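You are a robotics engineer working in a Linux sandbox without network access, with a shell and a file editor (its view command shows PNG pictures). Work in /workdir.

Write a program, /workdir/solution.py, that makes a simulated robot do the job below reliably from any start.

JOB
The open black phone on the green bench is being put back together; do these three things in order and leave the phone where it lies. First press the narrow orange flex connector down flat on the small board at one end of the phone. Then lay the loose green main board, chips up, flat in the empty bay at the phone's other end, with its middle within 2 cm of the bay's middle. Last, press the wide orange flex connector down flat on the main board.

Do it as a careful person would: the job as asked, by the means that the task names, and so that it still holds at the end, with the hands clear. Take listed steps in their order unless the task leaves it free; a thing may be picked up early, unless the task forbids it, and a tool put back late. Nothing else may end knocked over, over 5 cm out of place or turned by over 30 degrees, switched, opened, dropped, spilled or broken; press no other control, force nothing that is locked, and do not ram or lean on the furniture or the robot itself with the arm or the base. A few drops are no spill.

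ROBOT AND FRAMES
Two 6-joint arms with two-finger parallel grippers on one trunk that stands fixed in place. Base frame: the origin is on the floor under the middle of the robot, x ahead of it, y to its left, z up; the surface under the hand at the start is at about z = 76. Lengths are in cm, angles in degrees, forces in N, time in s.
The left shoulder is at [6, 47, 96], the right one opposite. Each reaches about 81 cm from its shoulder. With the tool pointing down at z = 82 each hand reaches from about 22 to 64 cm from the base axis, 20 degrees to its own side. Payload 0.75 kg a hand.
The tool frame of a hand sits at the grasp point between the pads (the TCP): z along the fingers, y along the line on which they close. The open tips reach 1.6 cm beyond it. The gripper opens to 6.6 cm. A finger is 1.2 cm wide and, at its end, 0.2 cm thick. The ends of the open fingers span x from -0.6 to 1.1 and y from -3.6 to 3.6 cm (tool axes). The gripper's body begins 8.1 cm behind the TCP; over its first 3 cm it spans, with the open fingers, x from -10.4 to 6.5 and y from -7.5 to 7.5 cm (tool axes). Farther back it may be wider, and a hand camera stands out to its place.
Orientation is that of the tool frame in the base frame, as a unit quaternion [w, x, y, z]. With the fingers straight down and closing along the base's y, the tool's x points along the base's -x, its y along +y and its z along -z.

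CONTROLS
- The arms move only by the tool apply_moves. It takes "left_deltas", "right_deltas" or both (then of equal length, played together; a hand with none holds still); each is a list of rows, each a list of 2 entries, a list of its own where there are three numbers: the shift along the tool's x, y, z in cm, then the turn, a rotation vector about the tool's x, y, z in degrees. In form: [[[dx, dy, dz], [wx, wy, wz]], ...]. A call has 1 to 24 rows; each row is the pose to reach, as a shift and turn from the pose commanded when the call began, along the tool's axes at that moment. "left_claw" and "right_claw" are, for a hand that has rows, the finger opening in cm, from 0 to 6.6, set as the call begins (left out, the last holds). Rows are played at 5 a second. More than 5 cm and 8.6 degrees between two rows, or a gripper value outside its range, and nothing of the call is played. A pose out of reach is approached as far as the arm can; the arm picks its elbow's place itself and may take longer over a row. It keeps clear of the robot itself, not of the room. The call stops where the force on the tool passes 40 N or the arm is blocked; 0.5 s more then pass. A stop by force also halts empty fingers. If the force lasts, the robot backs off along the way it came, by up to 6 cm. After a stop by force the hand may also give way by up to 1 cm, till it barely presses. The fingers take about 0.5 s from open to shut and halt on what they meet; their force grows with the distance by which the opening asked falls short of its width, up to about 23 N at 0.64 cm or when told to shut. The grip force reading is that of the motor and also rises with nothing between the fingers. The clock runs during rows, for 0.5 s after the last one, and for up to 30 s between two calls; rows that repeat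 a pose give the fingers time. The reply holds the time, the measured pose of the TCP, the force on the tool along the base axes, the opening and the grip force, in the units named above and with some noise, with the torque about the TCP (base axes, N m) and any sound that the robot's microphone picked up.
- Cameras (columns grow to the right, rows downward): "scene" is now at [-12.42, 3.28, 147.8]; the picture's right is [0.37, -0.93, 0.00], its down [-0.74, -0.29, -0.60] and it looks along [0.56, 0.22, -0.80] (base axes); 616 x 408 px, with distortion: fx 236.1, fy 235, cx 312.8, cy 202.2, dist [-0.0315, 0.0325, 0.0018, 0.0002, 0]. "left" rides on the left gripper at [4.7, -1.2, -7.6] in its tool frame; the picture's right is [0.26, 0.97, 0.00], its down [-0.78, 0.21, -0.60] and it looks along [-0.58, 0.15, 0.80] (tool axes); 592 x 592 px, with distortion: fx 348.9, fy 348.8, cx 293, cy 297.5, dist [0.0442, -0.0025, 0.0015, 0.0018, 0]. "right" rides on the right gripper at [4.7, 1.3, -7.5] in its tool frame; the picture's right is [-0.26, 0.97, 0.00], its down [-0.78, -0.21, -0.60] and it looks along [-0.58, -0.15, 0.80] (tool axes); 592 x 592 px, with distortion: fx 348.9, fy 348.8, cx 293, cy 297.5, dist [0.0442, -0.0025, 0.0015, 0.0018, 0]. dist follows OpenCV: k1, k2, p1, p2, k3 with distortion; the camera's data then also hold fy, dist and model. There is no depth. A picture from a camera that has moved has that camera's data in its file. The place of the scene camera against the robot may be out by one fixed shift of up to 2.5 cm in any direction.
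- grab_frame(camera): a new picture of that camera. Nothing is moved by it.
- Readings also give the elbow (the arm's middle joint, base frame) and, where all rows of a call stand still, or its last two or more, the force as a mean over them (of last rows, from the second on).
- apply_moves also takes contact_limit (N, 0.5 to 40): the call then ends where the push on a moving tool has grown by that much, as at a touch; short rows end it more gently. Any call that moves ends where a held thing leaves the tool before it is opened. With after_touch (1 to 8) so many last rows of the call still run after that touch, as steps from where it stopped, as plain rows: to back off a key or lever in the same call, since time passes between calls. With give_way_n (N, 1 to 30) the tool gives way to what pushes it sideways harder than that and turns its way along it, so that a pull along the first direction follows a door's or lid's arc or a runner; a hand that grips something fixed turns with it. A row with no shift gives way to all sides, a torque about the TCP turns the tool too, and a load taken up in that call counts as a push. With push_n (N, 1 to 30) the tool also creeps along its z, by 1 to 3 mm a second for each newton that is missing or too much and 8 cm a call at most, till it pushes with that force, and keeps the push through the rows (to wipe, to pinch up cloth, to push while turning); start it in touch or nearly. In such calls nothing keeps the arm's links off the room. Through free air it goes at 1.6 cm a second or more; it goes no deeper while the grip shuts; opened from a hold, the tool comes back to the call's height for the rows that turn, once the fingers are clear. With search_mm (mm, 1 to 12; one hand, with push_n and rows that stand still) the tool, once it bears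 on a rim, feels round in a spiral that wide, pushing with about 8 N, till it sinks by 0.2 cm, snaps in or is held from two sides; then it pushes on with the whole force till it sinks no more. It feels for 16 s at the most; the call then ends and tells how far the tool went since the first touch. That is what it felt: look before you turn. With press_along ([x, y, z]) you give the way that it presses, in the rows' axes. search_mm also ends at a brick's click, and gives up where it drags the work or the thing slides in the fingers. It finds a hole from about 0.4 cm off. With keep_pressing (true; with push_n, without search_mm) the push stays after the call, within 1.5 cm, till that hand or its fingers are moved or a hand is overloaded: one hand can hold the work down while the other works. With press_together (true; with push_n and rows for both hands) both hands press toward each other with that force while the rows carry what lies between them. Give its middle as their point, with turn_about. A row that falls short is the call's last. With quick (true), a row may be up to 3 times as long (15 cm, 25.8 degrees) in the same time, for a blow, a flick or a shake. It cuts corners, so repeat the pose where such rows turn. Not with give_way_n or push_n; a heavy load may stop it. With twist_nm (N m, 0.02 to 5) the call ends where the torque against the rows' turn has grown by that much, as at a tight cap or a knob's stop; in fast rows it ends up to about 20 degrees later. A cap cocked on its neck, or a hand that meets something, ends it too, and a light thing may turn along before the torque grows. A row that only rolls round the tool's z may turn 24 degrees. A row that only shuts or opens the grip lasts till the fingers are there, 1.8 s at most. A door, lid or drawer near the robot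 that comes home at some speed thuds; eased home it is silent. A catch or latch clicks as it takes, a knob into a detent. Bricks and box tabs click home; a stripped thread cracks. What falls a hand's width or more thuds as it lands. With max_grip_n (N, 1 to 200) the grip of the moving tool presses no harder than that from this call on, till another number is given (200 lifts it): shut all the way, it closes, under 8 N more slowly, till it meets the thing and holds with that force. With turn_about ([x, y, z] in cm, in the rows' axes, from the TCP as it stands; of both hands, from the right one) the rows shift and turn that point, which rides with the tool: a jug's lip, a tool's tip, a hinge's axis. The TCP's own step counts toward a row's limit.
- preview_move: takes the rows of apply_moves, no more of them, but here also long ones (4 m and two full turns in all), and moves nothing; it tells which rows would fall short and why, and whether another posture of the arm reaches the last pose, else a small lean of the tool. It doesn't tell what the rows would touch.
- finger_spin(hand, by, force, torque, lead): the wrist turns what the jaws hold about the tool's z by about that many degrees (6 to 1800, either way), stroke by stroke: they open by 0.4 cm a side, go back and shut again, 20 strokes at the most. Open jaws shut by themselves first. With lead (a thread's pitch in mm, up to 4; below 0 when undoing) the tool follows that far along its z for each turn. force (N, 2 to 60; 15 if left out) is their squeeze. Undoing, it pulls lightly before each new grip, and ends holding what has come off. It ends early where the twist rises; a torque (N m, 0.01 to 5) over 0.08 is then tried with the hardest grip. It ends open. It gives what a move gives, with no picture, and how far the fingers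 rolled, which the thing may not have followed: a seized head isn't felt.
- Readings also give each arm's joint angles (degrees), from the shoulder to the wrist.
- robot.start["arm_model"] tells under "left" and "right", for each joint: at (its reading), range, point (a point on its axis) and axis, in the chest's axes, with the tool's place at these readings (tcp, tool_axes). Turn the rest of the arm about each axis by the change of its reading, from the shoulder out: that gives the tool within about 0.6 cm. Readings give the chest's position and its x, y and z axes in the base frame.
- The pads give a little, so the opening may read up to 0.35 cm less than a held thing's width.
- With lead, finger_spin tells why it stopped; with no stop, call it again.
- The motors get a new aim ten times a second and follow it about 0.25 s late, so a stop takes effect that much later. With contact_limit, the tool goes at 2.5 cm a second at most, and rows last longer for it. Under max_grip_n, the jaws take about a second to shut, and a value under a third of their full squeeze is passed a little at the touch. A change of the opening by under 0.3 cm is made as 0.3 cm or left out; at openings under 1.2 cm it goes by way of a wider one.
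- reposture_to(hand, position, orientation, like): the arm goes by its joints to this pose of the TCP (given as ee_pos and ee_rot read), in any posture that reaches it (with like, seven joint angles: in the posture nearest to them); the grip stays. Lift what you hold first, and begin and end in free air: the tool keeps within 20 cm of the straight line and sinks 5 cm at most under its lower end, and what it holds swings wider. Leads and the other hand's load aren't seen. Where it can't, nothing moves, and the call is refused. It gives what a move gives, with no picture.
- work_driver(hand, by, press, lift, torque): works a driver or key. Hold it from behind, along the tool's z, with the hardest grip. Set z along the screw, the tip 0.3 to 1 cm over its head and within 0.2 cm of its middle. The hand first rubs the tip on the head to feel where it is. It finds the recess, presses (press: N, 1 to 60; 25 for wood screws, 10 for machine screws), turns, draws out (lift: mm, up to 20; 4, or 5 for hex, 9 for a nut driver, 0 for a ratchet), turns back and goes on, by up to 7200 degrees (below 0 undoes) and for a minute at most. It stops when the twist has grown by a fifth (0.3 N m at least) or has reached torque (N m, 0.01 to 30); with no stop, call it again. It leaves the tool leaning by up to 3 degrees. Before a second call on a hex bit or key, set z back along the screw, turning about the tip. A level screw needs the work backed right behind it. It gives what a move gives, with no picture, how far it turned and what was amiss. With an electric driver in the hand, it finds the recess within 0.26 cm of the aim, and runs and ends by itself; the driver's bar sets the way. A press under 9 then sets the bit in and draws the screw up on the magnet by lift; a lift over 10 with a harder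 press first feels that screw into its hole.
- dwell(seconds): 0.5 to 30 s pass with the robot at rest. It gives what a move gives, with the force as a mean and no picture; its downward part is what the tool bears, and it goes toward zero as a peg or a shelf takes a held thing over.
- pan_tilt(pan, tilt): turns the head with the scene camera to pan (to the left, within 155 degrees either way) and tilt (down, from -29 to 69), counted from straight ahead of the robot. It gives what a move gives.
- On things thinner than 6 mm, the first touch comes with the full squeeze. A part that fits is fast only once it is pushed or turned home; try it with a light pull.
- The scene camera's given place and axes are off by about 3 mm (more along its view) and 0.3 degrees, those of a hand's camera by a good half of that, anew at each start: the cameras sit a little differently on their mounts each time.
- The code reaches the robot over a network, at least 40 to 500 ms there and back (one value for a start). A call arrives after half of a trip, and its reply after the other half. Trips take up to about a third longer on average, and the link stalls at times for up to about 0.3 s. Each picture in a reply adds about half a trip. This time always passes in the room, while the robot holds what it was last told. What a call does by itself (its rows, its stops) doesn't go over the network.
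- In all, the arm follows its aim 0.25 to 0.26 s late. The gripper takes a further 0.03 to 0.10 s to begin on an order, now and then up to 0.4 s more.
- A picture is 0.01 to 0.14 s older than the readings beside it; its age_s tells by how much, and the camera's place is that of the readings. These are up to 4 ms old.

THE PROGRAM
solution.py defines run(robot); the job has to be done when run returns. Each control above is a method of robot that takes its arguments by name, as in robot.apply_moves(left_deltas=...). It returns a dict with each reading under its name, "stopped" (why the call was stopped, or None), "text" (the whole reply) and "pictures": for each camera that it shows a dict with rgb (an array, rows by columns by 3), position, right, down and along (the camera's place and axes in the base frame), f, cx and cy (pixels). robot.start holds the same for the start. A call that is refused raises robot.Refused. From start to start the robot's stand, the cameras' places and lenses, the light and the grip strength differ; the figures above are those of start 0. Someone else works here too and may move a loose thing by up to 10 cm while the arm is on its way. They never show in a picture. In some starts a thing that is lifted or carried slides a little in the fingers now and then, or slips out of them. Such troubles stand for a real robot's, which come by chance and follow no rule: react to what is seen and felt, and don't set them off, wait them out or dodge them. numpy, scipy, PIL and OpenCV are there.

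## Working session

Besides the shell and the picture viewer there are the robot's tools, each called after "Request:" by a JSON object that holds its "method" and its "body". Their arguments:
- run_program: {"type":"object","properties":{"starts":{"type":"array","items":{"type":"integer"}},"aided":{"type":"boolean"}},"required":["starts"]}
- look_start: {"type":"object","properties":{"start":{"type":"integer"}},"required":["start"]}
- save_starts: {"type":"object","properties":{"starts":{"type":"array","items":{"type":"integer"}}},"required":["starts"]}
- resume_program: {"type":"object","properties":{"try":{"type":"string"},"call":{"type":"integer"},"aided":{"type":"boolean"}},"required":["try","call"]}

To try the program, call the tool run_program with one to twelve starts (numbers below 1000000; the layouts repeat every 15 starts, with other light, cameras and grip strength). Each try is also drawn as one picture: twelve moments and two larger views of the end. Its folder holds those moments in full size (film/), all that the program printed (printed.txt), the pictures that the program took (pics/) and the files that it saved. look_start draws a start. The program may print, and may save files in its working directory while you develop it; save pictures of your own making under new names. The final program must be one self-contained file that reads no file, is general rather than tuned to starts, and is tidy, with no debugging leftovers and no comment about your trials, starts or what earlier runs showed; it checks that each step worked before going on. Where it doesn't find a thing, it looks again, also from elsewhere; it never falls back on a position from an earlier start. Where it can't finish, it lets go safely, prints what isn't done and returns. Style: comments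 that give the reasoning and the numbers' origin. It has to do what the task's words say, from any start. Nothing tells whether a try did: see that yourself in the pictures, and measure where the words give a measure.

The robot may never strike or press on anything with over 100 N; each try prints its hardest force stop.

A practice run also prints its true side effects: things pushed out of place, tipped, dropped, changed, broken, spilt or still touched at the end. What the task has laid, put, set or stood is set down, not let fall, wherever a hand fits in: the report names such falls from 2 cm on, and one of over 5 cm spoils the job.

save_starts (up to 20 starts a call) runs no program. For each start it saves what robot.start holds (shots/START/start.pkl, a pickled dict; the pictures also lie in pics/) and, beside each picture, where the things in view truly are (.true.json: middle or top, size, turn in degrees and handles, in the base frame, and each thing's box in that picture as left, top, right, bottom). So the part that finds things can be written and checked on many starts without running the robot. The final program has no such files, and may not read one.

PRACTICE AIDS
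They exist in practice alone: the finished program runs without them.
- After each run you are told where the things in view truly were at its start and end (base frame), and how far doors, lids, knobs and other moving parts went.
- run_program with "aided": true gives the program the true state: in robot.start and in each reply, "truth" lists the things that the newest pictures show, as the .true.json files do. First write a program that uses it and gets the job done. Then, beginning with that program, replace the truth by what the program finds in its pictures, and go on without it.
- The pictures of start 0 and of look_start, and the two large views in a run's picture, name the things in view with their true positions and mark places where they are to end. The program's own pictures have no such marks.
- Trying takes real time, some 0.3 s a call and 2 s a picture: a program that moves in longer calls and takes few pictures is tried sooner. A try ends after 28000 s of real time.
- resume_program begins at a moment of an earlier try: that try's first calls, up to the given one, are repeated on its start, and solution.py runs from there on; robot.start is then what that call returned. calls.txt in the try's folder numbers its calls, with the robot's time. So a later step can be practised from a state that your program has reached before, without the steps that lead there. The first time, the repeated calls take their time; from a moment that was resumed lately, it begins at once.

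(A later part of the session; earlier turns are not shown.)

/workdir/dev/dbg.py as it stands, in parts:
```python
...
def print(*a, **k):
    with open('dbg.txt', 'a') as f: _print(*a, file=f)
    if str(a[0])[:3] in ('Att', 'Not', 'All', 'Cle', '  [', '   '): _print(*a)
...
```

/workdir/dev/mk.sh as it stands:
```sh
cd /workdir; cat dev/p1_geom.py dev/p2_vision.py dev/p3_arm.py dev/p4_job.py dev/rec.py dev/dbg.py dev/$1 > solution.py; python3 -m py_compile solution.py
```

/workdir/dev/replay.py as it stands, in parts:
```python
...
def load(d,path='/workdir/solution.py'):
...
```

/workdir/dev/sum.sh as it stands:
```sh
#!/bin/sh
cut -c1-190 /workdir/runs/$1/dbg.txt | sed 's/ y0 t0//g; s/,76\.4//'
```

```bash
cd /workdir && sh dev/sum.sh 035_start20 | sed 's/ n[0-9] / /; s/ w2[0-9]//' | cut -c1-150 | tail -n +12 | head -22
```

```text
47 96s look tipB [-2.33 1.18 2.45] | b 37.6,7.9,77.0 y-2 t20 p 38.2,-2.7 y1 t0
    DROP -0.6 10.45 b 37.6,7.9,77.0 y-2 t20 p 38.2,-2.7 y1 t0
49 100s seek phone [37.81 -3.29 76.25] [-0. -0. -1.79] skew [1.22 -1.91 -0.02] | b 37.6,7.9,77.0 y-2 t20 p 38.2,-2.7 y1 t0
51 104s seek main board [37.27 7.35 76.95] [19.87 -0.38 -5.3 ] skew [1.22 -1.91 -0.02] | b 37.6,7.9,77.0 y-2 t20 p 38.2,-2.7 y1 t0
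51 104s == draw_out | b 37.6,7.9,77.0 y-2 t20 p 38.2,-2.7 y1 t0
53 108s look miss [-0.23 0.14 -0.22 0.23 0.32 -0.25] | b 37.6,7.9,77.0 y-2 t20 p 38.2,-2.7 y1 t0
55 111s look miss [0.01 -0.12 0. -0.01 0.1 -0.29] | b 37.6,7.9,77.0 y-2 t20 p 38.2,-2.7 y1 t0
59 123s seek main board [37.71 8.6 77.34] [0.01 -0.07 -4.22] skew [1.22 -1.91 -0.02] | b 38.0,9.2,77.4 y-1 t0 p 38.2,-2.8 y1 t0
59 123s == pick_board | b 38.0,9.2,77.4 y-1 t0 p 38.2,-2.8 y1 t0
61 126s look tipB [-2.24 0.13 3.7 ] | b 38.0,9.2,77.4 y-1 t0 p 38.2,-2.8 y1 t0
63 130s look miss [0.09 -0.01 0.14 -0.14 0.12 -0.3 ] | b 38.0,9.2,77.4 y-1 t0 p 38.2,-2.8 y1 t0
65 133s look tipB [-2.53 0.08 0. ] | b 38.0,9.2,77.4 y-1 t0 p 38.2,-2.8 y1 t0
67 135s look held 4.37 [0.02 -0.04 -0. ] [0.21 0.08 0.54] | b 38.1,9.1,77.4 y-1 t0 p 38.2,-2.8 y1 t0
69 138s look held 4.37 [0.02 -0.04 -0. ] [0.22 0.07 0.54] | b 38.0,9.2,78.1 y-2 t1 p 38.2,-2.8 y1 t0
69 138s == slide_in | b 38.0,9.2,78.1 y-2 t1 p 38.2,-2.8 y1 t0
71 142s look tip [-2.39 7.79 2.33] edge [0.15 5.56 2. ] [8.17 -0. 0.59] | b 38.3,5.0,78.5 y1 t8 p 38.2,-2.8 y1 t0
73 144s look miss [-0.01 -0.08 0.07 -0.06 0.07 -0.03] edge [-0.09 4.88 1.2 ] [8.29 -0.24 0.04] | b 38.1,4.4,77.7 y1 t8 p 38.2,-2.8 y1 t0
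75 147s look miss [-0.14 0.09 -0.01 -0.08 0.16 -0.11] edge [0.05 4.62 0.67] [8.24 -0.23 0.12] | b 38.2,4.1,77.2 y1 t8 p 38.2,-2.8 y1 t0
77 150s look miss [0.1 0.06 0.03 -0.21 -0.06 0.16] edge [-0.2 3.68 0.61] [8.32 0.18 -0.17] | b 37.9,3.2,77.1 y1 t8 p 38.2,-2.8 y1 t0
79 153s look miss [-0.05 0.06 0.33 -0.04 -0.09 -0.23] edge [-0.04 3.46 0.51] [4.05 0.16 0.22] | b 38.1,3.0,76.9 y1 t4 p 38.2,-2.8 y1 t0
81 155s look miss [-0.05 -0.05 0.14 -0.18 -0. -0.22] edge [-0.04 3.56 0.7 ] [4.19 0.01 0.22] | b 38.1,3.1,77.1 y1 t4 p 38.2,-2.7 y1 t0 w33
86 160s look miss [-0.02 -0.06 -0.03 0.29 0.03 -0.26] edge [-0.08 3.39 0.89] [3.68 0.02 0.26] | b 38.1,2.8,77.2 y1 t4 p 38.2,-2.8 y1 t0 w55
```

```bash
cd /workdir && sh dev/mk.sh f1.py
```

```text
(no output)
```

Request:
{"method": "run_program", "body": {"starts": [23,24,25,26,27,28,29,30,31,32,33,34], "aided": true}}

```text
start 23: the program ran to its end; ended at 166 s after 117 calls; force stops 0; side effects: none; picture: runs/036_start23/film.png
truly, at the start (base frame, cm): narrow flex connector middle [39.0, -8.5, 76.8], turned to 22.0 degrees (shut 0.0, open 100.0); main board middle [37.0, 14.0, 77.4], turned -90.0 degrees; main board bay top [38.0, 3.6, 76.3], turned -89.0 degrees; wide flex connector middle [38.1, 1.7, 76.9], turned to 24.0 degrees (shut 0.0, open 100.0); charging board middle [37.4, -9.1, 76.5], turned -90.0 degrees; flux jar lid middle [50.0, -27.0, 78.8], turned -90.0 degrees; warmer switch middle [56.1, -14.8, 79.8], turned to -11.0 degrees (shut -11.0, open 11.0); warmer dial middle [55.5, -9.5, 79.8], turned to 0.0 degrees (shut 0.0, open 270.0); flux jar middle [50.0, -27.0, 77.5], turned -90.0 degrees; open black phone middle [38.0, -2.0, 76.4], turned -90.0 degrees; flux swab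 middle [39.1, -31.0, 76.3], turned -4.0 degrees; ceramic soldering tile middle [37.0, 14.0, 76.6], turned -90.0 degrees; screen warmer middle [63.0, -7.0, 80.5], turned -90.0 degrees; alcohol dabber pot middle [48.5, 22.5, 78.6], turned -90.0 degrees; screen warmer plug middle [69.0, -28.8, 86.5], turned 180.0 degrees; bench drawer middle [46.3, -4.2, 65.9], slid to 0.0 (shut 0.0, open 32.0)
truly, at the end (base frame, cm): narrow flex connector middle [39.0, -8.4, 76.6], turned to 1.7 degrees (shut 0.0, open 100.0); main board middle [38.1, 3.8, 76.5], turned -90.0 degrees; main board bay top [38.1, 3.8, 76.3], turned -89.0 degrees; wide flex connector middle [38.2, 2.0, 76.6], turned to 1.2 degrees (shut 0.0, open 100.0); flux swab middle [39.1, -31.0, 76.3], turned -4.0 degrees; ceramic soldering tile middle [37.2, 13.9, 76.6], turned -90.0 degrees; flux jar lid middle [50.0, -27.0, 78.8], turned -90.0 degrees; alcohol dabber pot middle [48.5, 22.5, 78.6], turned -90.0 degrees; flux jar middle [50.0, -27.0, 77.5], turned -90.0 degrees; opening pick middle [48.9, 30.1, 76.1], turned 10.0 degrees; charging board middle [37.4, -8.9, 76.5], turned -91.0 degrees; opening pick middle [49.8, 33.7, 76.1], turned -40.0 degrees; opening pick middle [49.4, 37.0, 76.1], turned -90.0 degrees; screw tray middle [43.4, 44.5, 76.9], turned -90.0 degrees; warmer switch middle [56.1, -14.8, 79.8], turned to -11.0 degrees (shut -11.0, open 11.0); open black phone middle [38.1, -1.8, 76.4], turned -91.0 degrees
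truly, parts that move: narrow flex connector turns from 0 (shut) to 100 (open) degrees: 22 at the start, 1.2 to 22 on the way, 1.7 at the end; wide flex connector turns from 0 (shut) to 100 (open) degrees: 24 at the start, 1.1 to 77.4 on the way, 1.2 at the end; warmer switch turns from -11 (shut) to 11 (open) degrees: -11 at the start, -11 to -11 on the way, -11 at the end; warmer dial turns from 0 (shut) to 270 (open) degrees: 0 at the start, 0 to 0 on the way, 0 at the end; bench drawer slides from 0 (shut) to 320 (open) mm: 0 at the start, 0 to 0 on the way, 0 at the end; test button slides from 0 (shut) to 2 (open) mm: -0 at the start, -0 to -0 on the way, -0 at the end; power key slides from 0 (shut) to 1 (open) mm: -0 at the start, -0 to -0 on the way, -0 at the end
  [91] heard: snap
All three steps are done.

start 24: the program ran to its end; ended at 193 s after 109 calls; force stops 0; side effects: none; picture: runs/036_start24/film.png
truly, at the start (base frame, cm): narrow flex connector middle [34.0, -8.5, 76.8], turned to 22.0 degrees (shut 0.0, open 100.0); main board middle [32.0, 14.0, 77.4], turned -90.0 degrees; main board bay top [33.0, 3.6, 76.3], turned -89.0 degrees; wide flex connector middle [33.1, 1.7, 76.9], turned to 24.0 degrees (shut 0.0, open 100.0); warmer switch middle [51.1, -14.8, 79.8], turned to -11.0 degrees (shut -11.0, open 11.0); flux jar lid middle [45.0, -27.0, 78.8], turned -90.0 degrees; warmer dial middle [50.5, -9.5, 79.8], turned to 0.0 degrees (shut 0.0, open 270.0); charging board middle [32.4, -9.1, 76.5], turned -90.0 degrees; flux jar middle [45.0, -27.0, 77.5], turned -90.0 degrees; alcohol dabber pot middle [43.5, 22.5, 78.6], turned -90.0 degrees; flux swab middle [34.1, -31.0, 76.3], turned -4.0 degrees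; open black phone middle [33.0, -2.0, 76.4], turned -90.0 degrees; power key middle [36.9, -0.1, 76.4], slid to -0.0 (shut 0.0, open 0.1); screen warmer middle [58.0, -7.0, 80.5], turned -90.0 degrees; ceramic soldering tile middle [32.0, 14.0, 76.6], turned -90.0 degrees; opening pick middle [43.9, 30.1, 76.1], turned 10.0 degrees
truly, at the end (base frame, cm): narrow flex connector middle [34.1, -8.7, 76.6], turned to 1.6 degrees (shut 0.0, open 100.0); main board middle [33.2, 3.5, 76.5], turned -90.0 degrees; main board bay top [33.2, 3.5, 76.3], turned -89.0 degrees; wide flex connector middle [33.3, 1.6, 76.6], turned to 1.2 degrees (shut 0.0, open 100.0); flux swab middle [34.1, -31.0, 76.3], turned -4.0 degrees; flux jar lid middle [45.0, -27.0, 78.8], turned -90.0 degrees; alcohol dabber pot middle [43.5, 22.5, 78.6], turned -90.0 degrees; flux jar middle [45.0, -27.0, 77.5], turned -90.0 degrees; ceramic soldering tile middle [32.1, 13.6, 76.6], turned -89.0 degrees; opening pick middle [43.9, 30.1, 76.1], turned 10.0 degrees; opening pick middle [44.8, 33.7, 76.1], turned -40.0 degrees; opening pick middle [44.4, 37.0, 76.1], turned -90.0 degrees; charging board middle [32.5, -9.2, 76.5], turned -90.0 degrees; screw tray middle [38.4, 44.5, 76.9], turned -90.0 degrees; warmer switch middle [51.1, -14.8, 79.8], turned to -11.0 degrees (shut -11.0, open 11.0); board brush middle [52.4, 30.3, 76.4], turned -10.0 degrees
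truly, parts that move: narrow flex connector turns from 0 (shut) to 100 (open) degrees: 22 at the start, 0.6 to 22 on the way, 1.6 at the end; wide flex connector turns from 0 (shut) to 100 (open) degrees: 24 at the start, 1.2 to 51.5 on the way, 1.2 at the end; warmer switch turns from -11 (shut) to 11 (open) degrees: -11 at the start, -11 to -11 on the way, -11 at the end; warmer dial turns from 0 (shut) to 270 (open) degrees: 0 at the start, 0 to 0 on the way, 0 at the end; power key slides from 0 (shut) to 1 (open) mm: -0 at the start, -0 to -0 on the way, -0 at the end; test button slides from 0 (shut) to 2 (open) mm: -0 at the start, -0 to -0 on the way, -0 at the end; bench drawer slides from 0 (shut) to 320 (open) mm: 0 at the start, 0 to 0 on the way, 0 at the end
  [76] heard: snap
All three steps are done.

start 25: the program ran to its end; ended at 174 s after 103 calls; force stops 0; side effects: none; picture: runs/036_start25/film.png
truly, at the start (base frame, cm): narrow flex connector middle [44.0, -8.5, 76.8], turned to 22.0 degrees (shut 0.0, open 100.0); main board middle [42.0, 14.0, 77.4], turned -90.0 degrees; main board bay top [43.0, 3.6, 76.3], turned -89.0 degrees; wide flex connector middle [43.1, 1.7, 76.9], turned to 24.0 degrees (shut 0.0, open 100.0); charging board middle [42.4, -9.1, 76.5], turned -90.0 degrees; open black phone middle [43.0, -2.0, 76.4], turned -90.0 degrees; ceramic soldering tile middle [42.0, 14.0, 76.6], turned -90.0 degrees; alcohol dabber pot middle [53.5, 22.5, 78.6], turned -90.0 degrees; flux swab middle [44.1, -31.0, 76.3], turned -4.0 degrees; warmer dial middle [60.5, -9.5, 79.8], turned to 0.0 degrees (shut 0.0, open 270.0); opening pick middle [53.9, 30.1, 76.1], turned 10.0 degrees; flux jar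 lid middle [55.0, -27.0, 78.8], turned -90.0 degrees; warmer switch middle [61.1, -14.8, 79.8], turned to -11.0 degrees (shut -11.0, open 11.0); flux jar middle [55.0, -27.0, 77.5], turned -90.0 degrees; opening pick middle [54.8, 33.7, 76.1], turned -40.0 degrees; opening pick middle [54.4, 37.0, 76.1], turned -90.0 degrees
truly, at the end (base frame, cm): main board middle [43.0, 4.1, 76.5], turned -90.0 degrees; main board bay top [43.0, 4.1, 76.3], turned -89.0 degrees; wide flex connector middle [43.1, 2.3, 76.6], turned to 1.2 degrees (shut 0.0, open 100.0); flux swab middle [44.1, -31.0, 76.3], turned -4.0 degrees; ceramic soldering tile middle [42.0, 14.0, 76.6], turned -90.0 degrees; alcohol dabber pot middle [53.5, 22.5, 78.6], turned -90.0 degrees; flux jar lid middle [55.0, -27.0, 78.8], turned -90.0 degrees; charging board middle [42.3, -8.6, 76.5], turned -90.0 degrees; flux jar middle [55.0, -27.0, 77.5], turned -90.0 degrees; screw tray middle [48.3, 44.6, 76.9], turned -90.0 degrees; open black phone middle [43.0, -1.5, 76.4], turned -90.0 degrees; warmer switch middle [61.1, -14.8, 79.8], turned to -11.0 degrees (shut -11.0, open 11.0); power key middle [46.8, 0.4, 76.4], slid to -0.0 (shut 0.0, open 0.1); board brush middle [62.4, 30.3, 76.4], turned -10.0 degrees; insulating tape roll middle [50.1, 53.1, 76.8], turned -90.0 degrees; warmer dial middle [60.5, -9.5, 79.8], turned to 0.0 degrees (shut 0.0, open 270.0)
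truly, parts that move: narrow flex connector turns from 0 (shut) to 100 (open) degrees: 22 at the start, 1.2 to 22 on the way, 1.6 at the end; wide flex connector turns from 0 (shut) to 100 (open) degrees: 24 at the start, 1.1 to 80.5 on the way, 1.2 at the end; warmer dial turns from 0 (shut) to 270 (open) degrees: 0 at the start, 0 to 0 on the way, 0 at the end; warmer switch turns from -11 (shut) to 11 (open) degrees: -11 at the start, -11 to -11 on the way, -11 at the end; bench drawer slides from 0 (shut) to 320 (open) mm: 0 at the start, 0 to 0 on the way, 0 at the end; test button slides from 0 (shut) to 2 (open) mm: -0 at the start, -0 to -0 on the way, -0 at the end; power key slides from 0 (shut) to 1 (open) mm: -0 at the start, -0 to -0 on the way, -0 at the end
  [81] heard: snap
All three steps are done.

start 26: the program ran to its end; ended at 141 s after 104 calls; force stops 0; side effects: none; picture: runs/036_start26/film.png
truly, at the start (base frame, cm): narrow flex connector middle [39.0, -8.5, 76.8], turned to 22.0 degrees (shut 0.0, open 100.0); main board middle [37.0, 14.0, 77.4], turned -90.0 degrees; main board bay top [38.0, 3.6, 76.3], turned -89.0 degrees; wide flex connector middle [38.1, 1.7, 76.9], turned to 24.0 degrees (shut 0.0, open 100.0); charging board middle [37.4, -9.1, 76.5], turned -90.0 degrees; open black phone middle [38.0, -2.0, 76.4], turned -90.0 degrees; warmer dial middle [55.5, -9.5, 79.8], turned to 0.0 degrees (shut 0.0, open 270.0); power key middle [41.9, -0.1, 76.4], slid to -0.0 (shut 0.0, open 0.1); warmer switch middle [56.1, -14.8, 79.8], turned to -11.0 degrees (shut -11.0, open 11.0); flux jar lid middle [50.0, -27.0, 78.8], turned -90.0 degrees; ceramic soldering tile middle [37.0, 14.0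, 76.6], turned -90.0 degrees; flux jar middle [50.0, -27.0, 77.5], turned -90.0 degrees; screen warmer middle [63.0, -7.0, 80.5], turned -90.0 degrees; flux swab middle [39.1, -31.0, 76.3], turned -4.0 degrees; alcohol dabber pot middle [48.5, 22.5, 78.6], turned -90.0 degrees; bench drawer middle [46.3, -4.2, 65.9], slid to 0.0 (shut 0.0, open 32.0)
truly, at the end (base frame, cm): narrow flex connector middle [38.9, -8.3, 76.6], turned to 1.7 degrees (shut 0.0, open 100.0); main board middle [37.8, 3.9, 76.5], turned -89.0 degrees; main board bay top [37.8, 3.9, 76.3], turned -88.0 degrees; wide flex connector middle [37.9, 2.0, 76.6], turned to 1.3 degrees (shut 0.0, open 100.0); flux swab middle [39.1, -31.0, 76.3], turned -4.0 degrees; ceramic soldering tile middle [37.0, 14.0, 76.6], turned -90.0 degrees; flux jar lid middle [50.0, -27.0, 78.8], turned -90.0 degrees; alcohol dabber pot middle [48.5, 22.5, 78.6], turned -90.0 degrees; flux jar middle [50.0, -27.0, 77.5], turned -90.0 degrees; opening pick middle [48.9, 30.1, 76.1], turned 10.0 degrees; charging board middle [37.3, -8.8, 76.5], turned -90.0 degrees; opening pick middle [49.8, 33.7, 76.1], turned -40.0 degrees; opening pick middle [49.4, 37.0, 76.1], turned -90.0 degrees; screw tray middle [43.4, 44.5, 76.9], turned -90.0 degrees; warmer switch middle [56.1, -14.8, 79.8], turned to -11.0 degrees (shut -11.0, open 11.0); open black phone middle [37.9, -1.7, 76.4], turned -90.0 degrees
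truly, parts that move: narrow flex connector turns from 0 (shut) to 100 (open) degrees: 22 at the start, 0.9 to 22 on the way, 1.7 at the end; wide flex connector turns from 0 (shut) to 100 (open) degrees: 24 at the start, 1.2 to 58.1 on the way, 1.3 at the end; warmer dial turns from 0 (shut) to 270 (open) degrees: 0 at the start, 0 to 0 on the way, 0 at the end; power key slides from 0 (shut) to 1 (open) mm: -0 at the start, -0 to -0 on the way, -0 at the end; warmer switch turns from -11 (shut) to 11 (open) degrees: -11 at the start, -11 to -11 on the way, -11 at the end; bench drawer slides from 0 (shut) to 320 (open) mm: 0 at the start, 0 to 0 on the way, 0 at the end; test button slides from 0 (shut) to 2 (open) mm: -0 at the start, -0 to -0 on the way, -0 at the end
  [84] heard: snap
All three steps are done.

start 27: the program ran to its end; ended at 166 s after 113 calls; force stops 0; side effects: none; picture: runs/036_start27/film.png
truly, at the start (base frame, cm): narrow flex connector middle [39.0, -8.5, 76.8], turned to 22.0 degrees (shut 0.0, open 100.0); main board middle [37.0, 14.0, 77.4], turned -90.0 degrees; main board bay top [38.0, 3.6, 76.3], turned -89.0 degrees; wide flex connector middle [38.1, 1.7, 76.9], turned to 24.0 degrees (shut 0.0, open 100.0); charging board middle [37.4, -9.1, 76.5], turned -90.0 degrees; open black phone middle [38.0, -2.0, 76.4], turned -90.0 degrees; warmer dial middle [55.5, -9.5, 79.8], turned to 0.0 degrees (shut 0.0, open 270.0); power key middle [41.9, -0.1, 76.4], slid to -0.0 (shut 0.0, open 0.1); warmer switch middle [56.1, -14.8, 79.8], turned to -11.0 degrees (shut -11.0, open 11.0); alcohol dabber pot middle [48.5, 22.5, 78.6], turned -90.0 degrees; flux jar lid middle [50.0, -27.0, 78.8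], turned -90.0 degrees; flux jar middle [50.0, -27.0, 77.5], turned -90.0 degrees; opening pick middle [48.9, 30.1, 76.1], turned 10.0 degrees; flux swab middle [39.1, -31.0, 76.3], turned -4.0 degrees; screen warmer middle [63.0, -7.0, 80.5], turned -90.0 degrees; opening pick middle [49.8, 33.7, 76.1], turned -40.0 degrees
truly, at the end (base frame, cm): narrow flex connector middle [39.0, -8.3, 76.6], turned to 1.6 degrees (shut 0.0, open 100.0); main board middle [38.1, 3.8, 76.5], turned -90.0 degrees; main board bay top [38.1, 3.8, 76.3], turned -89.0 degrees; wide flex connector middle [38.2, 2.0, 76.6], turned to 1.2 degrees (shut 0.0, open 100.0); flux swab middle [39.1, -31.0, 76.3], turned -4.0 degrees; ceramic soldering tile middle [37.1, 14.0, 76.6], turned -90.0 degrees; alcohol dabber pot middle [48.5, 22.5, 78.6], turned -90.0 degrees; flux jar lid middle [50.0, -27.0, 78.8], turned -90.0 degrees; flux jar middle [50.0, -27.0, 77.5], turned -90.0 degrees; opening pick middle [48.9, 30.1, 76.1], turned 10.0 degrees; charging board middle [37.4, -8.9, 76.5], turned -91.0 degrees; opening pick middle [49.4, 37.0, 76.1], turned -90.0 degrees; screw tray middle [43.4, 44.5, 76.9], turned -90.0 degrees; warmer switch middle [56.1, -14.8, 79.8], turned to -11.0 degrees (shut -11.0, open 11.0); open black phone middle [38.1, -1.8, 76.4], turned -91.0 degrees; board brush middle [57.4, 30.3, 76.4], turned -10.0 degrees
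truly, parts that move: narrow flex connector turns from 0 (shut) to 100 (open) degrees: 22 at the start, 1.3 to 22 on the way, 1.6 at the end; wide flex connector turns from 0 (shut) to 100 (open) degrees: 24 at the start, 1.2 to 62.1 on the way, 1.2 at the end; warmer dial turns from 0 (shut) to 270 (open) degrees: 0 at the start, 0 to 0 on the way, 0 at the end; power key slides from 0 (shut) to 1 (open) mm: -0 at the start, -0 to -0 on the way, -0 at the end; warmer switch turns from -11 (shut) to 11 (open) degrees: -11 at the start, -11 to -11 on the way, -11 at the end; bench drawer slides from 0 (shut) to 320 (open) mm: 0 at the start, 0 to 0 on the way, 0 at the end; test button slides from 0 (shut) to 2 (open) mm: -0 at the start, -0 to -0 on the way, -0 at the end
  [88] heard: snap
All three steps are done.

start 28: the program ran to its end; ended at 156 s after 98 calls; force stops 0; side effects: none; picture: runs/036_start28/film.png
truly, at the start (base frame, cm): narrow flex connector middle [39.0, -8.5, 76.8], turned to 22.0 degrees (shut 0.0, open 100.0); main board middle [37.0, 14.0, 77.4], turned -90.0 degrees; main board bay top [38.0, 3.6, 76.3], turned -89.0 degrees; wide flex connector middle [38.1, 1.7, 76.9], turned to 24.0 degrees (shut 0.0, open 100.0); charging board middle [37.4, -9.1, 76.5], turned -90.0 degrees; ceramic soldering tile middle [37.0, 14.0, 76.6], turned -90.0 degrees; open black phone middle [38.0, -2.0, 76.4], turned -90.0 degrees; warmer dial middle [55.5, -9.5, 79.8], turned to 0.0 degrees (shut 0.0, open 270.0); alcohol dabber pot middle [48.5, 22.5, 78.6], turned -90.0 degrees; warmer switch middle [56.1, -14.8, 79.8], turned to -11.0 degrees (shut -11.0, open 11.0); flux jar lid middle [50.0, -27.0, 78.8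], turned -90.0 degrees; flux swab middle [39.1, -31.0, 76.3], turned -4.0 degrees; flux jar middle [50.0, -27.0, 77.5], turned -90.0 degrees; screen warmer middle [63.0, -7.0, 80.5], turned -90.0 degrees; opening pick middle [48.9, 30.1, 76.1], turned 10.0 degrees; test button middle [59.2, 12.1, 78.0], slid to -0.0 (shut 0.0, open 0.2)
truly, at the end (base frame, cm): narrow flex connector middle [39.0, -8.4, 76.6], turned to 1.6 degrees (shut 0.0, open 100.0); main board middle [38.0, 3.8, 76.5], turned -90.0 degrees; main board bay top [38.0, 3.8, 76.3], turned -88.0 degrees; wide flex connector middle [38.1, 1.9, 76.6], turned to 1.2 degrees (shut 0.0, open 100.0); flux swab middle [39.1, -31.0, 76.3], turned -4.0 degrees; ceramic soldering tile middle [37.1, 13.9, 76.6], turned -90.0 degrees; alcohol dabber pot middle [48.5, 22.5, 78.6], turned -90.0 degrees; flux jar lid middle [50.0, -27.0, 78.8], turned -90.0 degrees; flux jar middle [50.0, -27.0, 77.5], turned -90.0 degrees; opening pick middle [48.9, 30.1, 76.1], turned 10.0 degrees; charging board middle [37.4, -8.9, 76.5], turned -90.0 degrees; opening pick middle [49.8, 33.7, 76.1], turned -40.0 degrees; opening pick middle [49.4, 37.0, 76.1], turned -90.0 degrees; screw tray middle [43.3, 44.6, 76.9], turned -90.0 degrees; warmer switch middle [56.1, -14.8, 79.8], turned to -11.0 degrees (shut -11.0, open 11.0); open black phone middle [38.0, -1.8, 76.4], turned -90.0 degrees
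truly, parts that move: narrow flex connector turns from 0 (shut) to 100 (open) degrees: 22 at the start, 0.7 to 22 on the way, 1.6 at the end; wide flex connector turns from 0 (shut) to 100 (open) degrees: 24 at the start, 1.1 to 64.7 on the way, 1.2 at the end; warmer dial turns from 0 (shut) to 270 (open) degrees: 0 at the start, 0 to 0 on the way, 0 at the end; warmer switch turns from -11 (shut) to 11 (open) degrees: -11 at the start, -11 to -11 on the way, -11 at the end; test button slides from 0 (shut) to 2 (open) mm: -0 at the start, -0 to -0 on the way, -0 at the end; bench drawer slides from 0 (shut) to 320 (open) mm: 0 at the start, 0 to 0 on the way, 0 at the end; power key slides from 0 (shut) to 1 (open) mm: -0 at the start, -0 to -0 on the way, -0 at the end
  [76] heard: snap
All three steps are done.

start 29: the program ran to its end; ended at 146 s after 93 calls; force stops 0; side effects: none; picture: runs/036_start29/film.png
truly, at the start (base frame, cm): narrow flex connector middle [39.0, -8.5, 76.8], turned to 22.0 degrees (shut 0.0, open 100.0); main board middle [37.0, 14.0, 77.4], turned -90.0 degrees; main board bay top [38.0, 3.6, 76.3], turned -89.0 degrees; wide flex connector middle [38.1, 1.7, 76.9], turned to 24.0 degrees (shut 0.0, open 100.0); charging board middle [37.4, -9.1, 76.5], turned -90.0 degrees; flux jar lid middle [50.0, -27.0, 78.8], turned -90.0 degrees; warmer switch middle [56.1, -14.8, 79.8], turned to -11.0 degrees (shut -11.0, open 11.0); flux swab middle [39.1, -31.0, 76.3], turned -4.0 degrees; flux jar middle [50.0, -27.0, 77.5], turned -90.0 degrees; open black phone middle [38.0, -2.0, 76.4], turned -90.0 degrees; warmer dial middle [55.5, -9.5, 79.8], turned to 0.0 degrees (shut 0.0, open 270.0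); ceramic soldering tile middle [37.0, 14.0, 76.6], turned -90.0 degrees; alcohol dabber pot middle [48.5, 22.5, 78.6], turned -90.0 degrees; screen warmer middle [63.0, -7.0, 80.5], turned -90.0 degrees; bench drawer middle [46.3, -4.2, 65.9], slid to 0.0 (shut 0.0, open 32.0); screen warmer plug middle [69.0, -28.8, 86.5], turned 180.0 degrees
truly, at the end (base frame, cm): narrow flex connector middle [39.0, -8.4, 76.6], turned to 1.6 degrees (shut 0.0, open 100.0); main board middle [38.1, 3.8, 76.5], turned -90.0 degrees; main board bay top [38.1, 3.8, 76.3], turned -89.0 degrees; wide flex connector middle [38.2, 1.9, 76.6], turned to 1.3 degrees (shut 0.0, open 100.0); flux swab middle [39.1, -31.0, 76.3], turned -4.0 degrees; ceramic soldering tile middle [37.0, 14.0, 76.6], turned -90.0 degrees; alcohol dabber pot middle [48.5, 22.5, 78.6], turned -90.0 degrees; flux jar lid middle [50.0, -27.0, 78.8], turned -90.0 degrees; flux jar middle [50.0, -27.0, 77.5], turned -90.0 degrees; opening pick middle [48.9, 30.1, 76.1], turned 10.0 degrees; charging board middle [37.4, -8.9, 76.5], turned -90.0 degrees; opening pick middle [49.8, 33.7, 76.1], turned -40.0 degrees; opening pick middle [49.4, 37.0, 76.1], turned -90.0 degrees; screw tray middle [43.4, 44.5, 76.9], turned -90.0 degrees; warmer switch middle [56.1, -14.8, 79.8], turned to -11.0 degrees (shut -11.0, open 11.0); open black phone middle [38.0, -1.8, 76.4], turned -90.0 degrees
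truly, parts that move: narrow flex connector turns from 0 (shut) to 100 (open) degrees: 22 at the start, 0.6 to 22 on the way, 1.6 at the end; wide flex connector turns from 0 (shut) to 100 (open) degrees: 24 at the start, 1.1 to 70.2 on the way, 1.3 at the end; warmer switch turns from -11 (shut) to 11 (open) degrees: -11 at the start, -11 to -11 on the way, -11 at the end; warmer dial turns from 0 (shut) to 270 (open) degrees: 0 at the start, 0 to 0 on the way, 0 at the end; bench drawer slides from 0 (shut) to 320 (open) mm: 0 at the start, 0 to 0 on the way, 0 at the end; power key slides from 0 (shut) to 1 (open) mm: -0 at the start, -0 to -0 on the way, -0 at the end; test button slides from 0 (shut) to 2 (open) mm: -0 at the start, -0 to -0 on the way, -0 at the end
  [65] heard: snap
All three steps are done.

start 30: the program ran to its end; ended at 156 s after 98 calls; force stops 0; side effects: none; picture: runs/036_start30/film.png
truly, at the start (base frame, cm): narrow flex connector middle [34.0, -8.5, 76.8], turned to 22.0 degrees (shut 0.0, open 100.0); main board middle [32.0, 14.0, 77.4], turned -90.0 degrees; main board bay top [33.0, 3.6, 76.3], turned -89.0 degrees; wide flex connector middle [33.1, 1.7, 76.9], turned to 24.0 degrees (shut 0.0, open 100.0); alcohol dabber pot middle [43.5, 22.5, 78.6], turned -90.0 degrees; ceramic soldering tile middle [32.0, 14.0, 76.6], turned -90.0 degrees; opening pick middle [43.9, 30.1, 76.1], turned 10.0 degrees; charging board middle [32.4, -9.1, 76.5], turned -90.0 degrees; test button middle [54.2, 12.1, 78.0], slid to -0.0 (shut 0.0, open 0.2); opening pick middle [44.8, 33.7, 76.1], turned -40.0 degrees; open black phone middle [33.0, -2.0, 76.4], turned -90.0 degrees; board brush middle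 [52.4, 30.3, 76.4], turned -10.0 degrees; warmer dial middle [50.5, -9.5, 79.8], turned to 0.0 degrees (shut 0.0, open 270.0); cell tester middle [58.0, 15.5, 77.2], turned -90.0 degrees; warmer switch middle [51.1, -14.8, 79.8], turned to -11.0 degrees (shut -11.0, open 11.0); opening pick middle [44.4, 37.0, 76.1], turned -90.0 degrees
truly, at the end (base frame, cm): narrow flex connector middle [34.0, -8.4, 76.6], turned to 1.6 degrees (shut 0.0, open 100.0); main board middle [33.1, 3.8, 76.5], turned -90.0 degrees; main board bay top [33.1, 3.8, 76.3], turned -89.0 degrees; wide flex connector middle [33.2, 1.9, 76.6], turned to 1.2 degrees (shut 0.0, open 100.0); flux swab middle [34.1, -31.0, 76.3], turned -4.0 degrees; alcohol dabber pot middle [43.5, 22.5, 78.6], turned -90.0 degrees; flux jar lid middle [45.0, -27.0, 78.8], turned -90.0 degrees; flux jar middle [45.0, -27.0, 77.5], turned -90.0 degrees; ceramic soldering tile middle [32.0, 14.0, 76.6], turned -90.0 degrees; opening pick middle [43.9, 30.1, 76.1], turned 10.0 degrees; opening pick middle [44.8, 33.7, 76.1], turned -40.0 degrees; opening pick middle [44.4, 37.0, 76.1], turned -90.0 degrees; charging board middle [32.4, -8.9, 76.5], turned -90.0 degrees; screw tray middle [38.4, 44.5, 76.9], turned -90.0 degrees; warmer switch middle [51.1, -14.8, 79.8], turned to -11.0 degrees (shut -11.0, open 11.0); board brush middle [52.4, 30.3, 76.4], turned -10.0 degrees
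truly, parts that move: narrow flex connector turns from 0 (shut) to 100 (open) degrees: 22 at the start, 0.6 to 22 on the way, 1.6 at the end; wide flex connector turns from 0 (shut) to 100 (open) degrees: 24 at the start, 1.1 to 55.3 on the way, 1.2 at the end; test button slides from 0 (shut) to 2 (open) mm: -0 at the start, -0 to -0 on the way, -0 at the end; warmer dial turns from 0 (shut) to 270 (open) degrees: 0 at the start, 0 to 0 on the way, 0 at the end; warmer switch turns from -11 (shut) to 11 (open) degrees: -11 at the start, -11 to -11 on the way, -11 at the end; bench drawer slides from 0 (shut) to 320 (open) mm: 0 at the start, 0 to 0 on the way, 0 at the end; power key slides from 0 (shut) to 1 (open) mm: -0 at the start, -0 to -0 on the way, -0 at the end
  [79] heard: snap
All three steps are done.

start 31: the program ran to its end; ended at 140 s after 103 calls; force stops 0; side effects: none; picture: runs/036_start31/film.png
truly, at the start (base frame, cm): narrow flex connector middle [44.0, -8.5, 76.8], turned to 22.0 degrees (shut 0.0, open 100.0); main board middle [42.0, 14.0, 77.4], turned -90.0 degrees; main board bay top [43.0, 3.6, 76.3], turned -89.0 degrees; wide flex connector middle [43.1, 1.7, 76.9], turned to 24.0 degrees (shut 0.0, open 100.0); charging board middle [42.4, -9.1, 76.5], turned -90.0 degrees; ceramic soldering tile middle [42.0, 14.0, 76.6], turned -90.0 degrees; open black phone middle [43.0, -2.0, 76.4], turned -90.0 degrees; alcohol dabber pot middle [53.5, 22.5, 78.6], turned -90.0 degrees; flux swab middle [44.1, -31.0, 76.3], turned -4.0 degrees; warmer dial middle [60.5, -9.5, 79.8], turned to 0.0 degrees (shut 0.0, open 270.0); flux jar lid middle [55.0, -27.0, 78.8], turned -90.0 degrees; warmer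 switch middle [61.1, -14.8, 79.8], turned to -11.0 degrees (shut -11.0, open 11.0); flux jar middle [55.0, -27.0, 77.5], turned -90.0 degrees; opening pick middle [53.9, 30.1, 76.1], turned 10.0 degrees; opening pick middle [54.8, 33.7, 76.1], turned -40.0 degrees; opening pick middle [54.4, 37.0, 76.1], turned -90.0 degrees
truly, at the end (base frame, cm): narrow flex connector middle [44.0, -8.5, 76.6], turned to 1.6 degrees (shut 0.0, open 100.0); main board middle [42.9, 3.7, 76.5], turned -90.0 degrees; main board bay top [42.9, 3.7, 76.3], turned -88.0 degrees; wide flex connector middle [43.0, 1.8, 76.6], turned to 1.3 degrees (shut 0.0, open 100.0); flux swab middle [44.1, -31.0, 76.3], turned -4.0 degrees; ceramic soldering tile middle [42.2, 13.5, 76.6], turned -89.0 degrees; alcohol dabber pot middle [53.5, 22.5, 78.6], turned -90.0 degrees; charging board middle [42.4, -9.1, 76.5], turned -90.0 degrees; flux jar lid middle [55.0, -27.0, 78.8], turned -90.0 degrees; opening pick middle [53.9, 30.1, 76.1], turned 10.0 degrees; flux jar middle [55.0, -27.0, 77.5], turned -90.0 degrees; screw tray middle [48.4, 44.5, 76.9], turned -90.0 degrees; open black phone middle [42.9, -1.9, 76.4], turned -90.0 degrees; warmer switch middle [61.1, -14.8, 79.8], turned to -11.0 degrees (shut -11.0, open 11.0); power key middle [46.8, 0.0, 76.4], slid to -0.0 (shut 0.0, open 0.1); board brush middle [62.4, 30.3, 76.4], turned -10.0 degrees
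truly, parts that move: narrow flex connector turns from 0 (shut) to 100 (open) degrees: 22 at the start, 1 to 22 on the way, 1.6 at the end; wide flex connector turns from 0 (shut) to 100 (open) degrees: 24 at the start, 1.2 to 65.5 on the way, 1.3 at the end; warmer dial turns from 0 (shut) to 270 (open) degrees: 0 at the start, 0 to 0 on the way, 0 at the end; warmer switch turns from -11 (shut) to 11 (open) degrees: -11 at the start, -11 to -11 on the way, -11 at the end; bench drawer slides from 0 (shut) to 320 (open) mm: 0 at the start, 0 to 0 on the way, 0 at the end; test button slides from 0 (shut) to 2 (open) mm: -0 at the start, -0 to -0 on the way, -0 at the end; power key slides from 0 (shut) to 1 (open) mm: -0 at the start, -0 to -0 on the way, -0 at the end
  [80] heard: snap
All three steps are done.

start 32: the program ran to its end; ended at 161 s after 122 calls; force stops 0; side effects: none; picture: runs/036_start32/film.png
truly, at the start (base frame, cm): narrow flex connector middle [39.0, -8.5, 76.8], turned to 22.0 degrees (shut 0.0, open 100.0); main board middle [37.0, 14.0, 77.4], turned -90.0 degrees; main board bay top [38.0, 3.6, 76.3], turned -89.0 degrees; wide flex connector middle [38.1, 1.7, 76.9], turned to 24.0 degrees (shut 0.0, open 100.0); charging board middle [37.4, -9.1, 76.5], turned -90.0 degrees; open black phone middle [38.0, -2.0, 76.4], turned -90.0 degrees; power key middle [41.9, -0.1, 76.4], slid to -0.0 (shut 0.0, open 0.1); warmer dial middle [55.5, -9.5, 79.8], turned to 0.0 degrees (shut 0.0, open 270.0); warmer switch middle [56.1, -14.8, 79.8], turned to -11.0 degrees (shut -11.0, open 11.0); flux jar lid middle [50.0, -27.0, 78.8], turned -90.0 degrees; flux jar middle [50.0, -27.0, 77.5], turned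 -90.0 degrees; screen warmer middle [63.0, -7.0, 80.5], turned -90.0 degrees; flux swab middle [39.1, -31.0, 76.3], turned -4.0 degrees; ceramic soldering tile middle [37.0, 14.0, 76.6], turned -90.0 degrees; bench drawer middle [46.3, -4.2, 65.9], slid to 0.0 (shut 0.0, open 32.0); alcohol dabber pot middle [48.5, 22.5, 78.6], turned -90.0 degrees
truly, at the end (base frame, cm): narrow flex connector middle [38.9, -8.7, 76.6], turned to 1.5 degrees (shut 0.0, open 100.0); main board middle [37.9, 3.5, 76.5], turned -89.0 degrees; main board bay top [37.9, 3.5, 76.3], turned -88.0 degrees; wide flex connector middle [38.0, 1.7, 76.6], turned to 1.2 degrees (shut 0.0, open 100.0); flux swab middle [39.1, -31.0, 76.3], turned -4.0 degrees; ceramic soldering tile middle [37.1, 13.8, 76.6], turned -90.0 degrees; flux jar lid middle [50.0, -27.0, 78.8], turned -90.0 degrees; alcohol dabber pot middle [48.5, 22.5, 78.6], turned -90.0 degrees; flux jar middle [50.0, -27.0, 77.5], turned -90.0 degrees; opening pick middle [48.9, 30.1, 76.1], turned 10.0 degrees; charging board middle [37.3, -9.2, 76.5], turned -90.0 degrees; opening pick middle [49.4, 37.0, 76.1], turned -90.0 degrees; screw tray middle [43.3, 44.6, 76.9], turned -90.0 degrees; warmer switch middle [56.1, -14.8, 79.8], turned to -11.0 degrees (shut -11.0, open 11.0); open black phone middle [37.9, -2.1, 76.4], turned -90.0 degrees; board brush middle [57.4, 30.3, 76.4], turned -10.0 degrees
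truly, parts that move: narrow flex connector turns from 0 (shut) to 100 (open) degrees: 22 at the start, 0.6 to 22 on the way, 1.5 at the end; wide flex connector turns from 0 (shut) to 100 (open) degrees: 24 at the start, 1.2 to 24 on the way, 1.2 at the end; power key slides from 0 (shut) to 1 (open) mm: -0 at the start, -0 to -0 on the way, -0 at the end; warmer dial turns from 0 (shut) to 270 (open) degrees: 0 at the start, 0 to 0 on the way, 0 at the end; warmer switch turns from -11 (shut) to 11 (open) degrees: -11 at the start, -11 to -11 on the way, -11 at the end; bench drawer slides from 0 (shut) to 320 (open) mm: 0 at the start, 0 to 0 on the way, 0 at the end; test button slides from 0 (shut) to 2 (open) mm: -0 at the start, -0 to -0 on the way, -0 at the end
  [52] STOPPED stopped in row 8 (left hand): the held thing left the tool; the commanded pose is now the measured one
Attempt 1 to lay the main board in its bay failed: the left arm was stopped: stopped in row 8 (left hand): the held thing left the tool; the commanded pose is now the measured one.
  [98] heard: snap
All three steps are done.

start 33: the program ran to its end; ended at 180 s after 114 calls; force stops 0; side effects: none; picture: runs/036_start33/film.png
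truly, at the start (base frame, cm): narrow flex connector middle [34.0, -8.5, 76.8], turned to 22.0 degrees (shut 0.0, open 100.0); main board middle [32.0, 14.0, 77.4], turned -90.0 degrees; main board bay top [33.0, 3.6, 76.3], turned -89.0 degrees; wide flex connector middle [33.1, 1.7, 76.9], turned to 24.0 degrees (shut 0.0, open 100.0); alcohol dabber pot middle [43.5, 22.5, 78.6], turned -90.0 degrees; opening pick middle [43.9, 30.1, 76.1], turned 10.0 degrees; board brush middle [52.4, 30.3, 76.4], turned -10.0 degrees; warmer dial middle [50.5, -9.5, 79.8], turned to 0.0 degrees (shut 0.0, open 270.0); warmer switch middle [51.1, -14.8, 79.8], turned to -11.0 degrees (shut -11.0, open 11.0); opening pick middle [44.8, 33.7, 76.1], turned -40.0 degrees; charging board middle [32.4, -9.1, 76.5], turned -90.0 degrees; opening pick middle [44.4, 37.0, 76.1], turned -90.0 degrees; flux jar lid middle [45.0, -27.0, 78.8], turned -90.0 degrees; open black phone middle [33.0, -2.0, 76.4], turned -90.0 degrees; power key middle [36.9, -0.1, 76.4], slid to -0.0 (shut 0.0, open 0.1); cell tester middle [58.0, 15.5, 77.2], turned -90.0 degrees
truly, at the end (base frame, cm): narrow flex connector middle [33.8, -8.4, 76.6], turned to 1.6 degrees (shut 0.0, open 100.0); main board middle [32.9, 3.8, 76.5], turned -91.0 degrees; main board bay top [32.9, 3.8, 76.3], turned -89.0 degrees; wide flex connector middle [33.0, 1.9, 76.6], turned to 1.2 degrees (shut 0.0, open 100.0); flux swab middle [34.1, -31.0, 76.3], turned -4.0 degrees; alcohol dabber pot middle [43.5, 22.5, 78.6], turned -90.0 degrees; flux jar lid middle [45.0, -27.0, 78.8], turned -90.0 degrees; ceramic soldering tile middle [32.0, 13.9, 76.6], turned -90.0 degrees; flux jar middle [45.0, -27.0, 77.5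], turned -90.0 degrees; opening pick middle [43.9, 30.1, 76.1], turned 10.0 degrees; opening pick middle [44.8, 33.7, 76.1], turned -40.0 degrees; opening pick middle [44.4, 37.0, 76.1], turned -90.0 degrees; charging board middle [32.2, -8.9, 76.5], turned -90.0 degrees; screw tray middle [38.3, 44.6, 76.9], turned -90.0 degrees; warmer switch middle [51.1, -14.8, 79.8], turned to -11.0 degrees (shut -11.0, open 11.0); board brush middle [52.4, 30.3, 76.4], turned -10.0 degrees
truly, parts that move: narrow flex connector turns from 0 (shut) to 100 (open) degrees: 22 at the start, 0.9 to 22 on the way, 1.6 at the end; wide flex connector turns from 0 (shut) to 100 (open) degrees: 24 at the start, 1.1 to 58.3 on the way, 1.2 at the end; warmer dial turns from 0 (shut) to 270 (open) degrees: 0 at the start, 0 to 0 on the way, 0 at the end; warmer switch turns from -11 (shut) to 11 (open) degrees: -11 at the start, -11 to -11 on the way, -11 at the end; power key slides from 0 (shut) to 1 (open) mm: -0 at the start, -0 to -0 on the way, -0 at the end; bench drawer slides from 0 (shut) to 320 (open) mm: 0 at the start, 0 to 0 on the way, 0 at the end
  [96] heard: snap
All three steps are done.

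start 34: the program ran to its end; ended at 148 s after 109 calls; force stops 0; side effects: none; picture: runs/036_start34/film.png
truly, at the start (base frame, cm): narrow flex connector middle [44.0, -8.5, 76.8], turned to 22.0 degrees (shut 0.0, open 100.0); main board middle [42.0, 14.0, 77.4], turned -90.0 degrees; main board bay top [43.0, 3.6, 76.3], turned -89.0 degrees; wide flex connector middle [43.1, 1.7, 76.9], turned to 24.0 degrees (shut 0.0, open 100.0); charging board middle [42.4, -9.1, 76.5], turned -90.0 degrees; open black phone middle [43.0, -2.0, 76.4], turned -90.0 degrees; ceramic soldering tile middle [42.0, 14.0, 76.6], turned -90.0 degrees; warmer dial middle [60.5, -9.5, 79.8], turned to 0.0 degrees (shut 0.0, open 270.0); flux swab middle [44.1, -31.0, 76.3], turned -4.0 degrees; warmer switch middle [61.1, -14.8, 79.8], turned to -11.0 degrees (shut -11.0, open 11.0); alcohol dabber pot middle [53.5, 22.5, 78.6], turned -90.0 degrees; flux jar lid middle [55.0, -27.0, 78.8], turned -90.0 degrees; flux jar middle [55.0, -27.0, 77.5], turned -90.0 degrees; bench drawer middle [51.3, -4.2, 65.9], slid to 0.0 (shut 0.0, open 32.0); opening pick middle [53.9, 30.1, 76.1], turned 10.0 degrees; screen warmer middle [68.0, -7.0, 80.5], turned -90.0 degrees
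truly, at the end (base frame, cm): main board middle [43.0, 3.9, 76.5], turned -90.0 degrees; main board bay top [43.0, 3.9, 76.3], turned -88.0 degrees; wide flex connector middle [43.1, 2.1, 76.6], turned to 1.2 degrees (shut 0.0, open 100.0); flux swab middle [44.1, -31.0, 76.3], turned -4.0 degrees; ceramic soldering tile middle [42.0, 14.0, 76.6], turned -90.0 degrees; alcohol dabber pot middle [53.5, 22.5, 78.6], turned -90.0 degrees; flux jar lid middle [55.0, -27.0, 78.8], turned -90.0 degrees; charging board middle [42.5, -8.8, 76.5], turned -90.0 degrees; flux jar middle [55.0, -27.0, 77.5], turned -90.0 degrees; opening pick middle [53.9, 30.1, 76.1], turned 10.0 degrees; screw tray middle [48.4, 44.5, 76.9], turned -90.0 degrees; opening pick middle [54.4, 37.0, 76.1], turned -90.0 degrees; open black phone middle [43.0, -1.7, 76.4], turned -90.0 degrees; warmer switch middle [61.1, -14.8, 79.8], turned to -11.0 degrees (shut -11.0, open 11.0); power key middle [46.9, 0.2, 76.4], slid to -0.0 (shut 0.0, open 0.1); warmer dial middle [60.5, -9.5, 79.8], turned to 0.0 degrees (shut 0.0, open 270.0)
truly, parts that move: narrow flex connector turns from 0 (shut) to 100 (open) degrees: 22 at the start, 0.4 to 22 on the way, 1.6 at the end; wide flex connector turns from 0 (shut) to 100 (open) degrees: 24 at the start, 1.1 to 80.7 on the way, 1.2 at the end; warmer dial turns from 0 (shut) to 270 (open) degrees: 0 at the start, 0 to 0 on the way, 0 at the end; warmer switch turns from -11 (shut) to 11 (open) degrees: -11 at the start, -11 to -11 on the way, -11 at the end; bench drawer slides from 0 (shut) to 320 (open) mm: 0 at the start, 0 to 0 on the way, 0 at the end; test button slides from 0 (shut) to 2 (open) mm: -0 at the start, -0 to -0 on the way, -0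 at the end; power key slides from 0 (shut) to 1 (open) mm: -0 at the start, -0 to -0 on the way, -0 at the end
  [87] heard: snap
All three steps are done.
```

```bash
cd /workdir && cat > dev/t24.py <<'E'
import glob,pickle,numpy as np,collections
for f in sorted(glob.glob('/workdir/runs/0[23][0146]_*/log.pkl')):
    if f.split('/')[-2][:3] not in ('020','021','024','036'): continue
    log=pickle.load(open(f,'rb')); first={}; moved={}
    for n,(name,kw,r) in enumerate(log):
        for t in r.get('truth',[]):
            if 'centre' not in t or t['name'] in('main board','opening pick'): continue
            c=np.array(t['centre']); first.setdefault(t['name'],c)
            if np.linalg.norm(c-first[t['name']])>0.85: moved[t['name']]=(n,(c-first[t['name']]).round(1))
    stops=[(n,r['stopped'][:14]) for n,(name,kw,r) in enumerate(log) if r.get('stopped')]
    # slides of the board in the fingers
    print(f.split('/')[-2],len(log),moved,stops)
E
python3 dev/t24.py; grep -h "held 4" runs/036_*/dbg.txt | sed 's/.*held //; s/|.*//' | awk 'NR%2==0' | head -30; sh dev/sum.sh 036_start32 | sed -n '18,32p' | cut -c1-150
```

```text
020_start10 89 {} []
020_start11 107 {} []
020_start5 86 {} []
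020_start7 210 {} []
020_start8 104 {} []
020_start9 112 {} [(40, 'stopped in row')]
021_start12 82 {} []
021_start13 76 {} []
021_start14 80 {} []
021_start15 102 {} []
021_start16 110 {} []
021_start7 164 {'wide flex connector': (131, array([ 0.1, -0.9,  0.4]))} []
024_start17 101 {} []
024_start18 105 {} []
024_start19 168 {} [(39, 'stopped in row'), (56, 'stopped in row')]
024_start20 104 {} []
024_start21 89 {} []
024_start22 116 {} []
036_start23 118 {} []
036_start24 110 {} []
036_start25 104 {} []
036_start26 105 {} []
036_start27 114 {} []
036_start28 99 {} []
036_start29 94 {} []
036_start30 99 {} []
036_start31 104 {} []
036_start32 123 {} [(52, 'stopped in row')]
036_start33 115 {} []
036_start34 110 {} []
4.41 [0.24 -0.03 -0.01] [0.24 0.04 -0.02] 
4.38 [-0.07 -0.03 0.03] [-0.05 0.33 0.63] 
4.38 [-0. -0.03 0.01] [0.04 0.4 -0.19] 
4.41 [0.13 -0.03 -0.01] [-0.1 -0.03 -0.39] 
4.38 [0.09 -0.03 0.01] [-0.27 -0.06 -0.07] 
4.38 [0.16 -0.02 -0.04] [-0.06 0.04 -0.01] 
4.40 [-0.02 -0.03 -0.02] [0.11 0.37 -0.48] 
4.38 [-0.05 -0.02 0.01] [0.08 0.45 -0.6 ] 
4.41 [0.28 -0.03 -0.13] [0.18 0.92 1.03] 
4.42 [0.18 -0.03 -0.01] [0.03 0.33 -1.3 ] 
4.38 [-0.03 -0.03 -0.02] [0.34 0.22 0.68] 
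4.37 [-0.05 -0.02 -0.01] [0.16 0.57 -0.07] 
38 65s look held 4.42 [0.18 -0.03 -0.01] [0.03 0.33 -1.3 ] | b 37.3,14.0,78.4 y1 t0 n1 p 38.0,-2.0 w24
38 65s == slide_in | b 37.3,14.0,78.4 y1 t0 n1 p 38.0,-2.0 w24
40 68s look tip [-3.3 7.5 2. ] edge [-0.68 5.2 1.45] [8.89 3.84 -1.33] | b 37.4,5.4,77.9 y-2 t10 n1 p 38.0,-2.0 w24
42 70s look miss [-0.1 -0.03 0.06 -0.08 -0.31 0.21] edge [-0.01 4.81 1.17] [8.19 0.41 -0.24] | b 38.0,5.0,77.6 y0 t8 n1 p 38.0,-2.0 w24
44 72s look miss [-0.18 0.03 -0.05 0.33 0.49 -0.33] edge [0.09 4.67 0.73] [7.69 -0.27 0.36] | b 38.1,4.9,77.2 y0 t7 n1 p 38.0,-2.0 w24
51 77s look miss [-0.03 -0.08 0.03 -0.05 0.26 -0.4 ] edge [-0.05 4.8 0.62] [8.03 -0.06 0.41] | b 38.0,5.0,77.1 y0 t8 n1 p 38.0,-2.0 w24
  [52] STOPPED stopped in row 8 (left hand): the held thing left the tool; the commanded pose is now the measured one
Attempt 1 to lay the main board in its bay failed: the left arm was stopped: stopped in row 8 (left hand): the held thing left the tool; the commanded
55 86s seek phone [38.33 -1.76 75.83] [0. 0. 4.27] skew [-2.08 1.72 0. ] | b 38.1,3.6,76.8 y0 t5 n1 p 38.0,-2.2 w24
57 90s seek main board [38.35 3.98 76.38] [4.6 -0.13 4.63] skew [-2.08 1.72 0. ] | b 38.1,3.6,76.8 y0 t5 n1 p 38.0,-2.2 w24
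59 93s look tip [-2.18 4.25 3.99] edge [-0.03 3.52 0.38] [5.45 0.01 -0.41] | b 38.1,3.6,76.8 y0 t5 n1 p 38.0,-2.2 w24
59 93s SEATED False z [0.09 0.52 0.08 0.51] | b 38.1,3.6,76.8 y0 t5 n1 p 38.0,-2.2 w24
59 93s == nudge | b 38.1,3.6,76.8 y0 t5 n1 p 38.0,-2.2 w24
61 95s look miss [0.4 0.11 -0.05 0.24 0.03 0.43] | b 38.1,3.6,76.8 y0 t5 n1 p 38.0,-2.2 w24
63 96s look miss [0.11 -0.09 -0. 0.03 -0.33 -0.07] | b 38.1,3.6,76.8 y0 t5 n1 p 38.0,-2.2 w24
```

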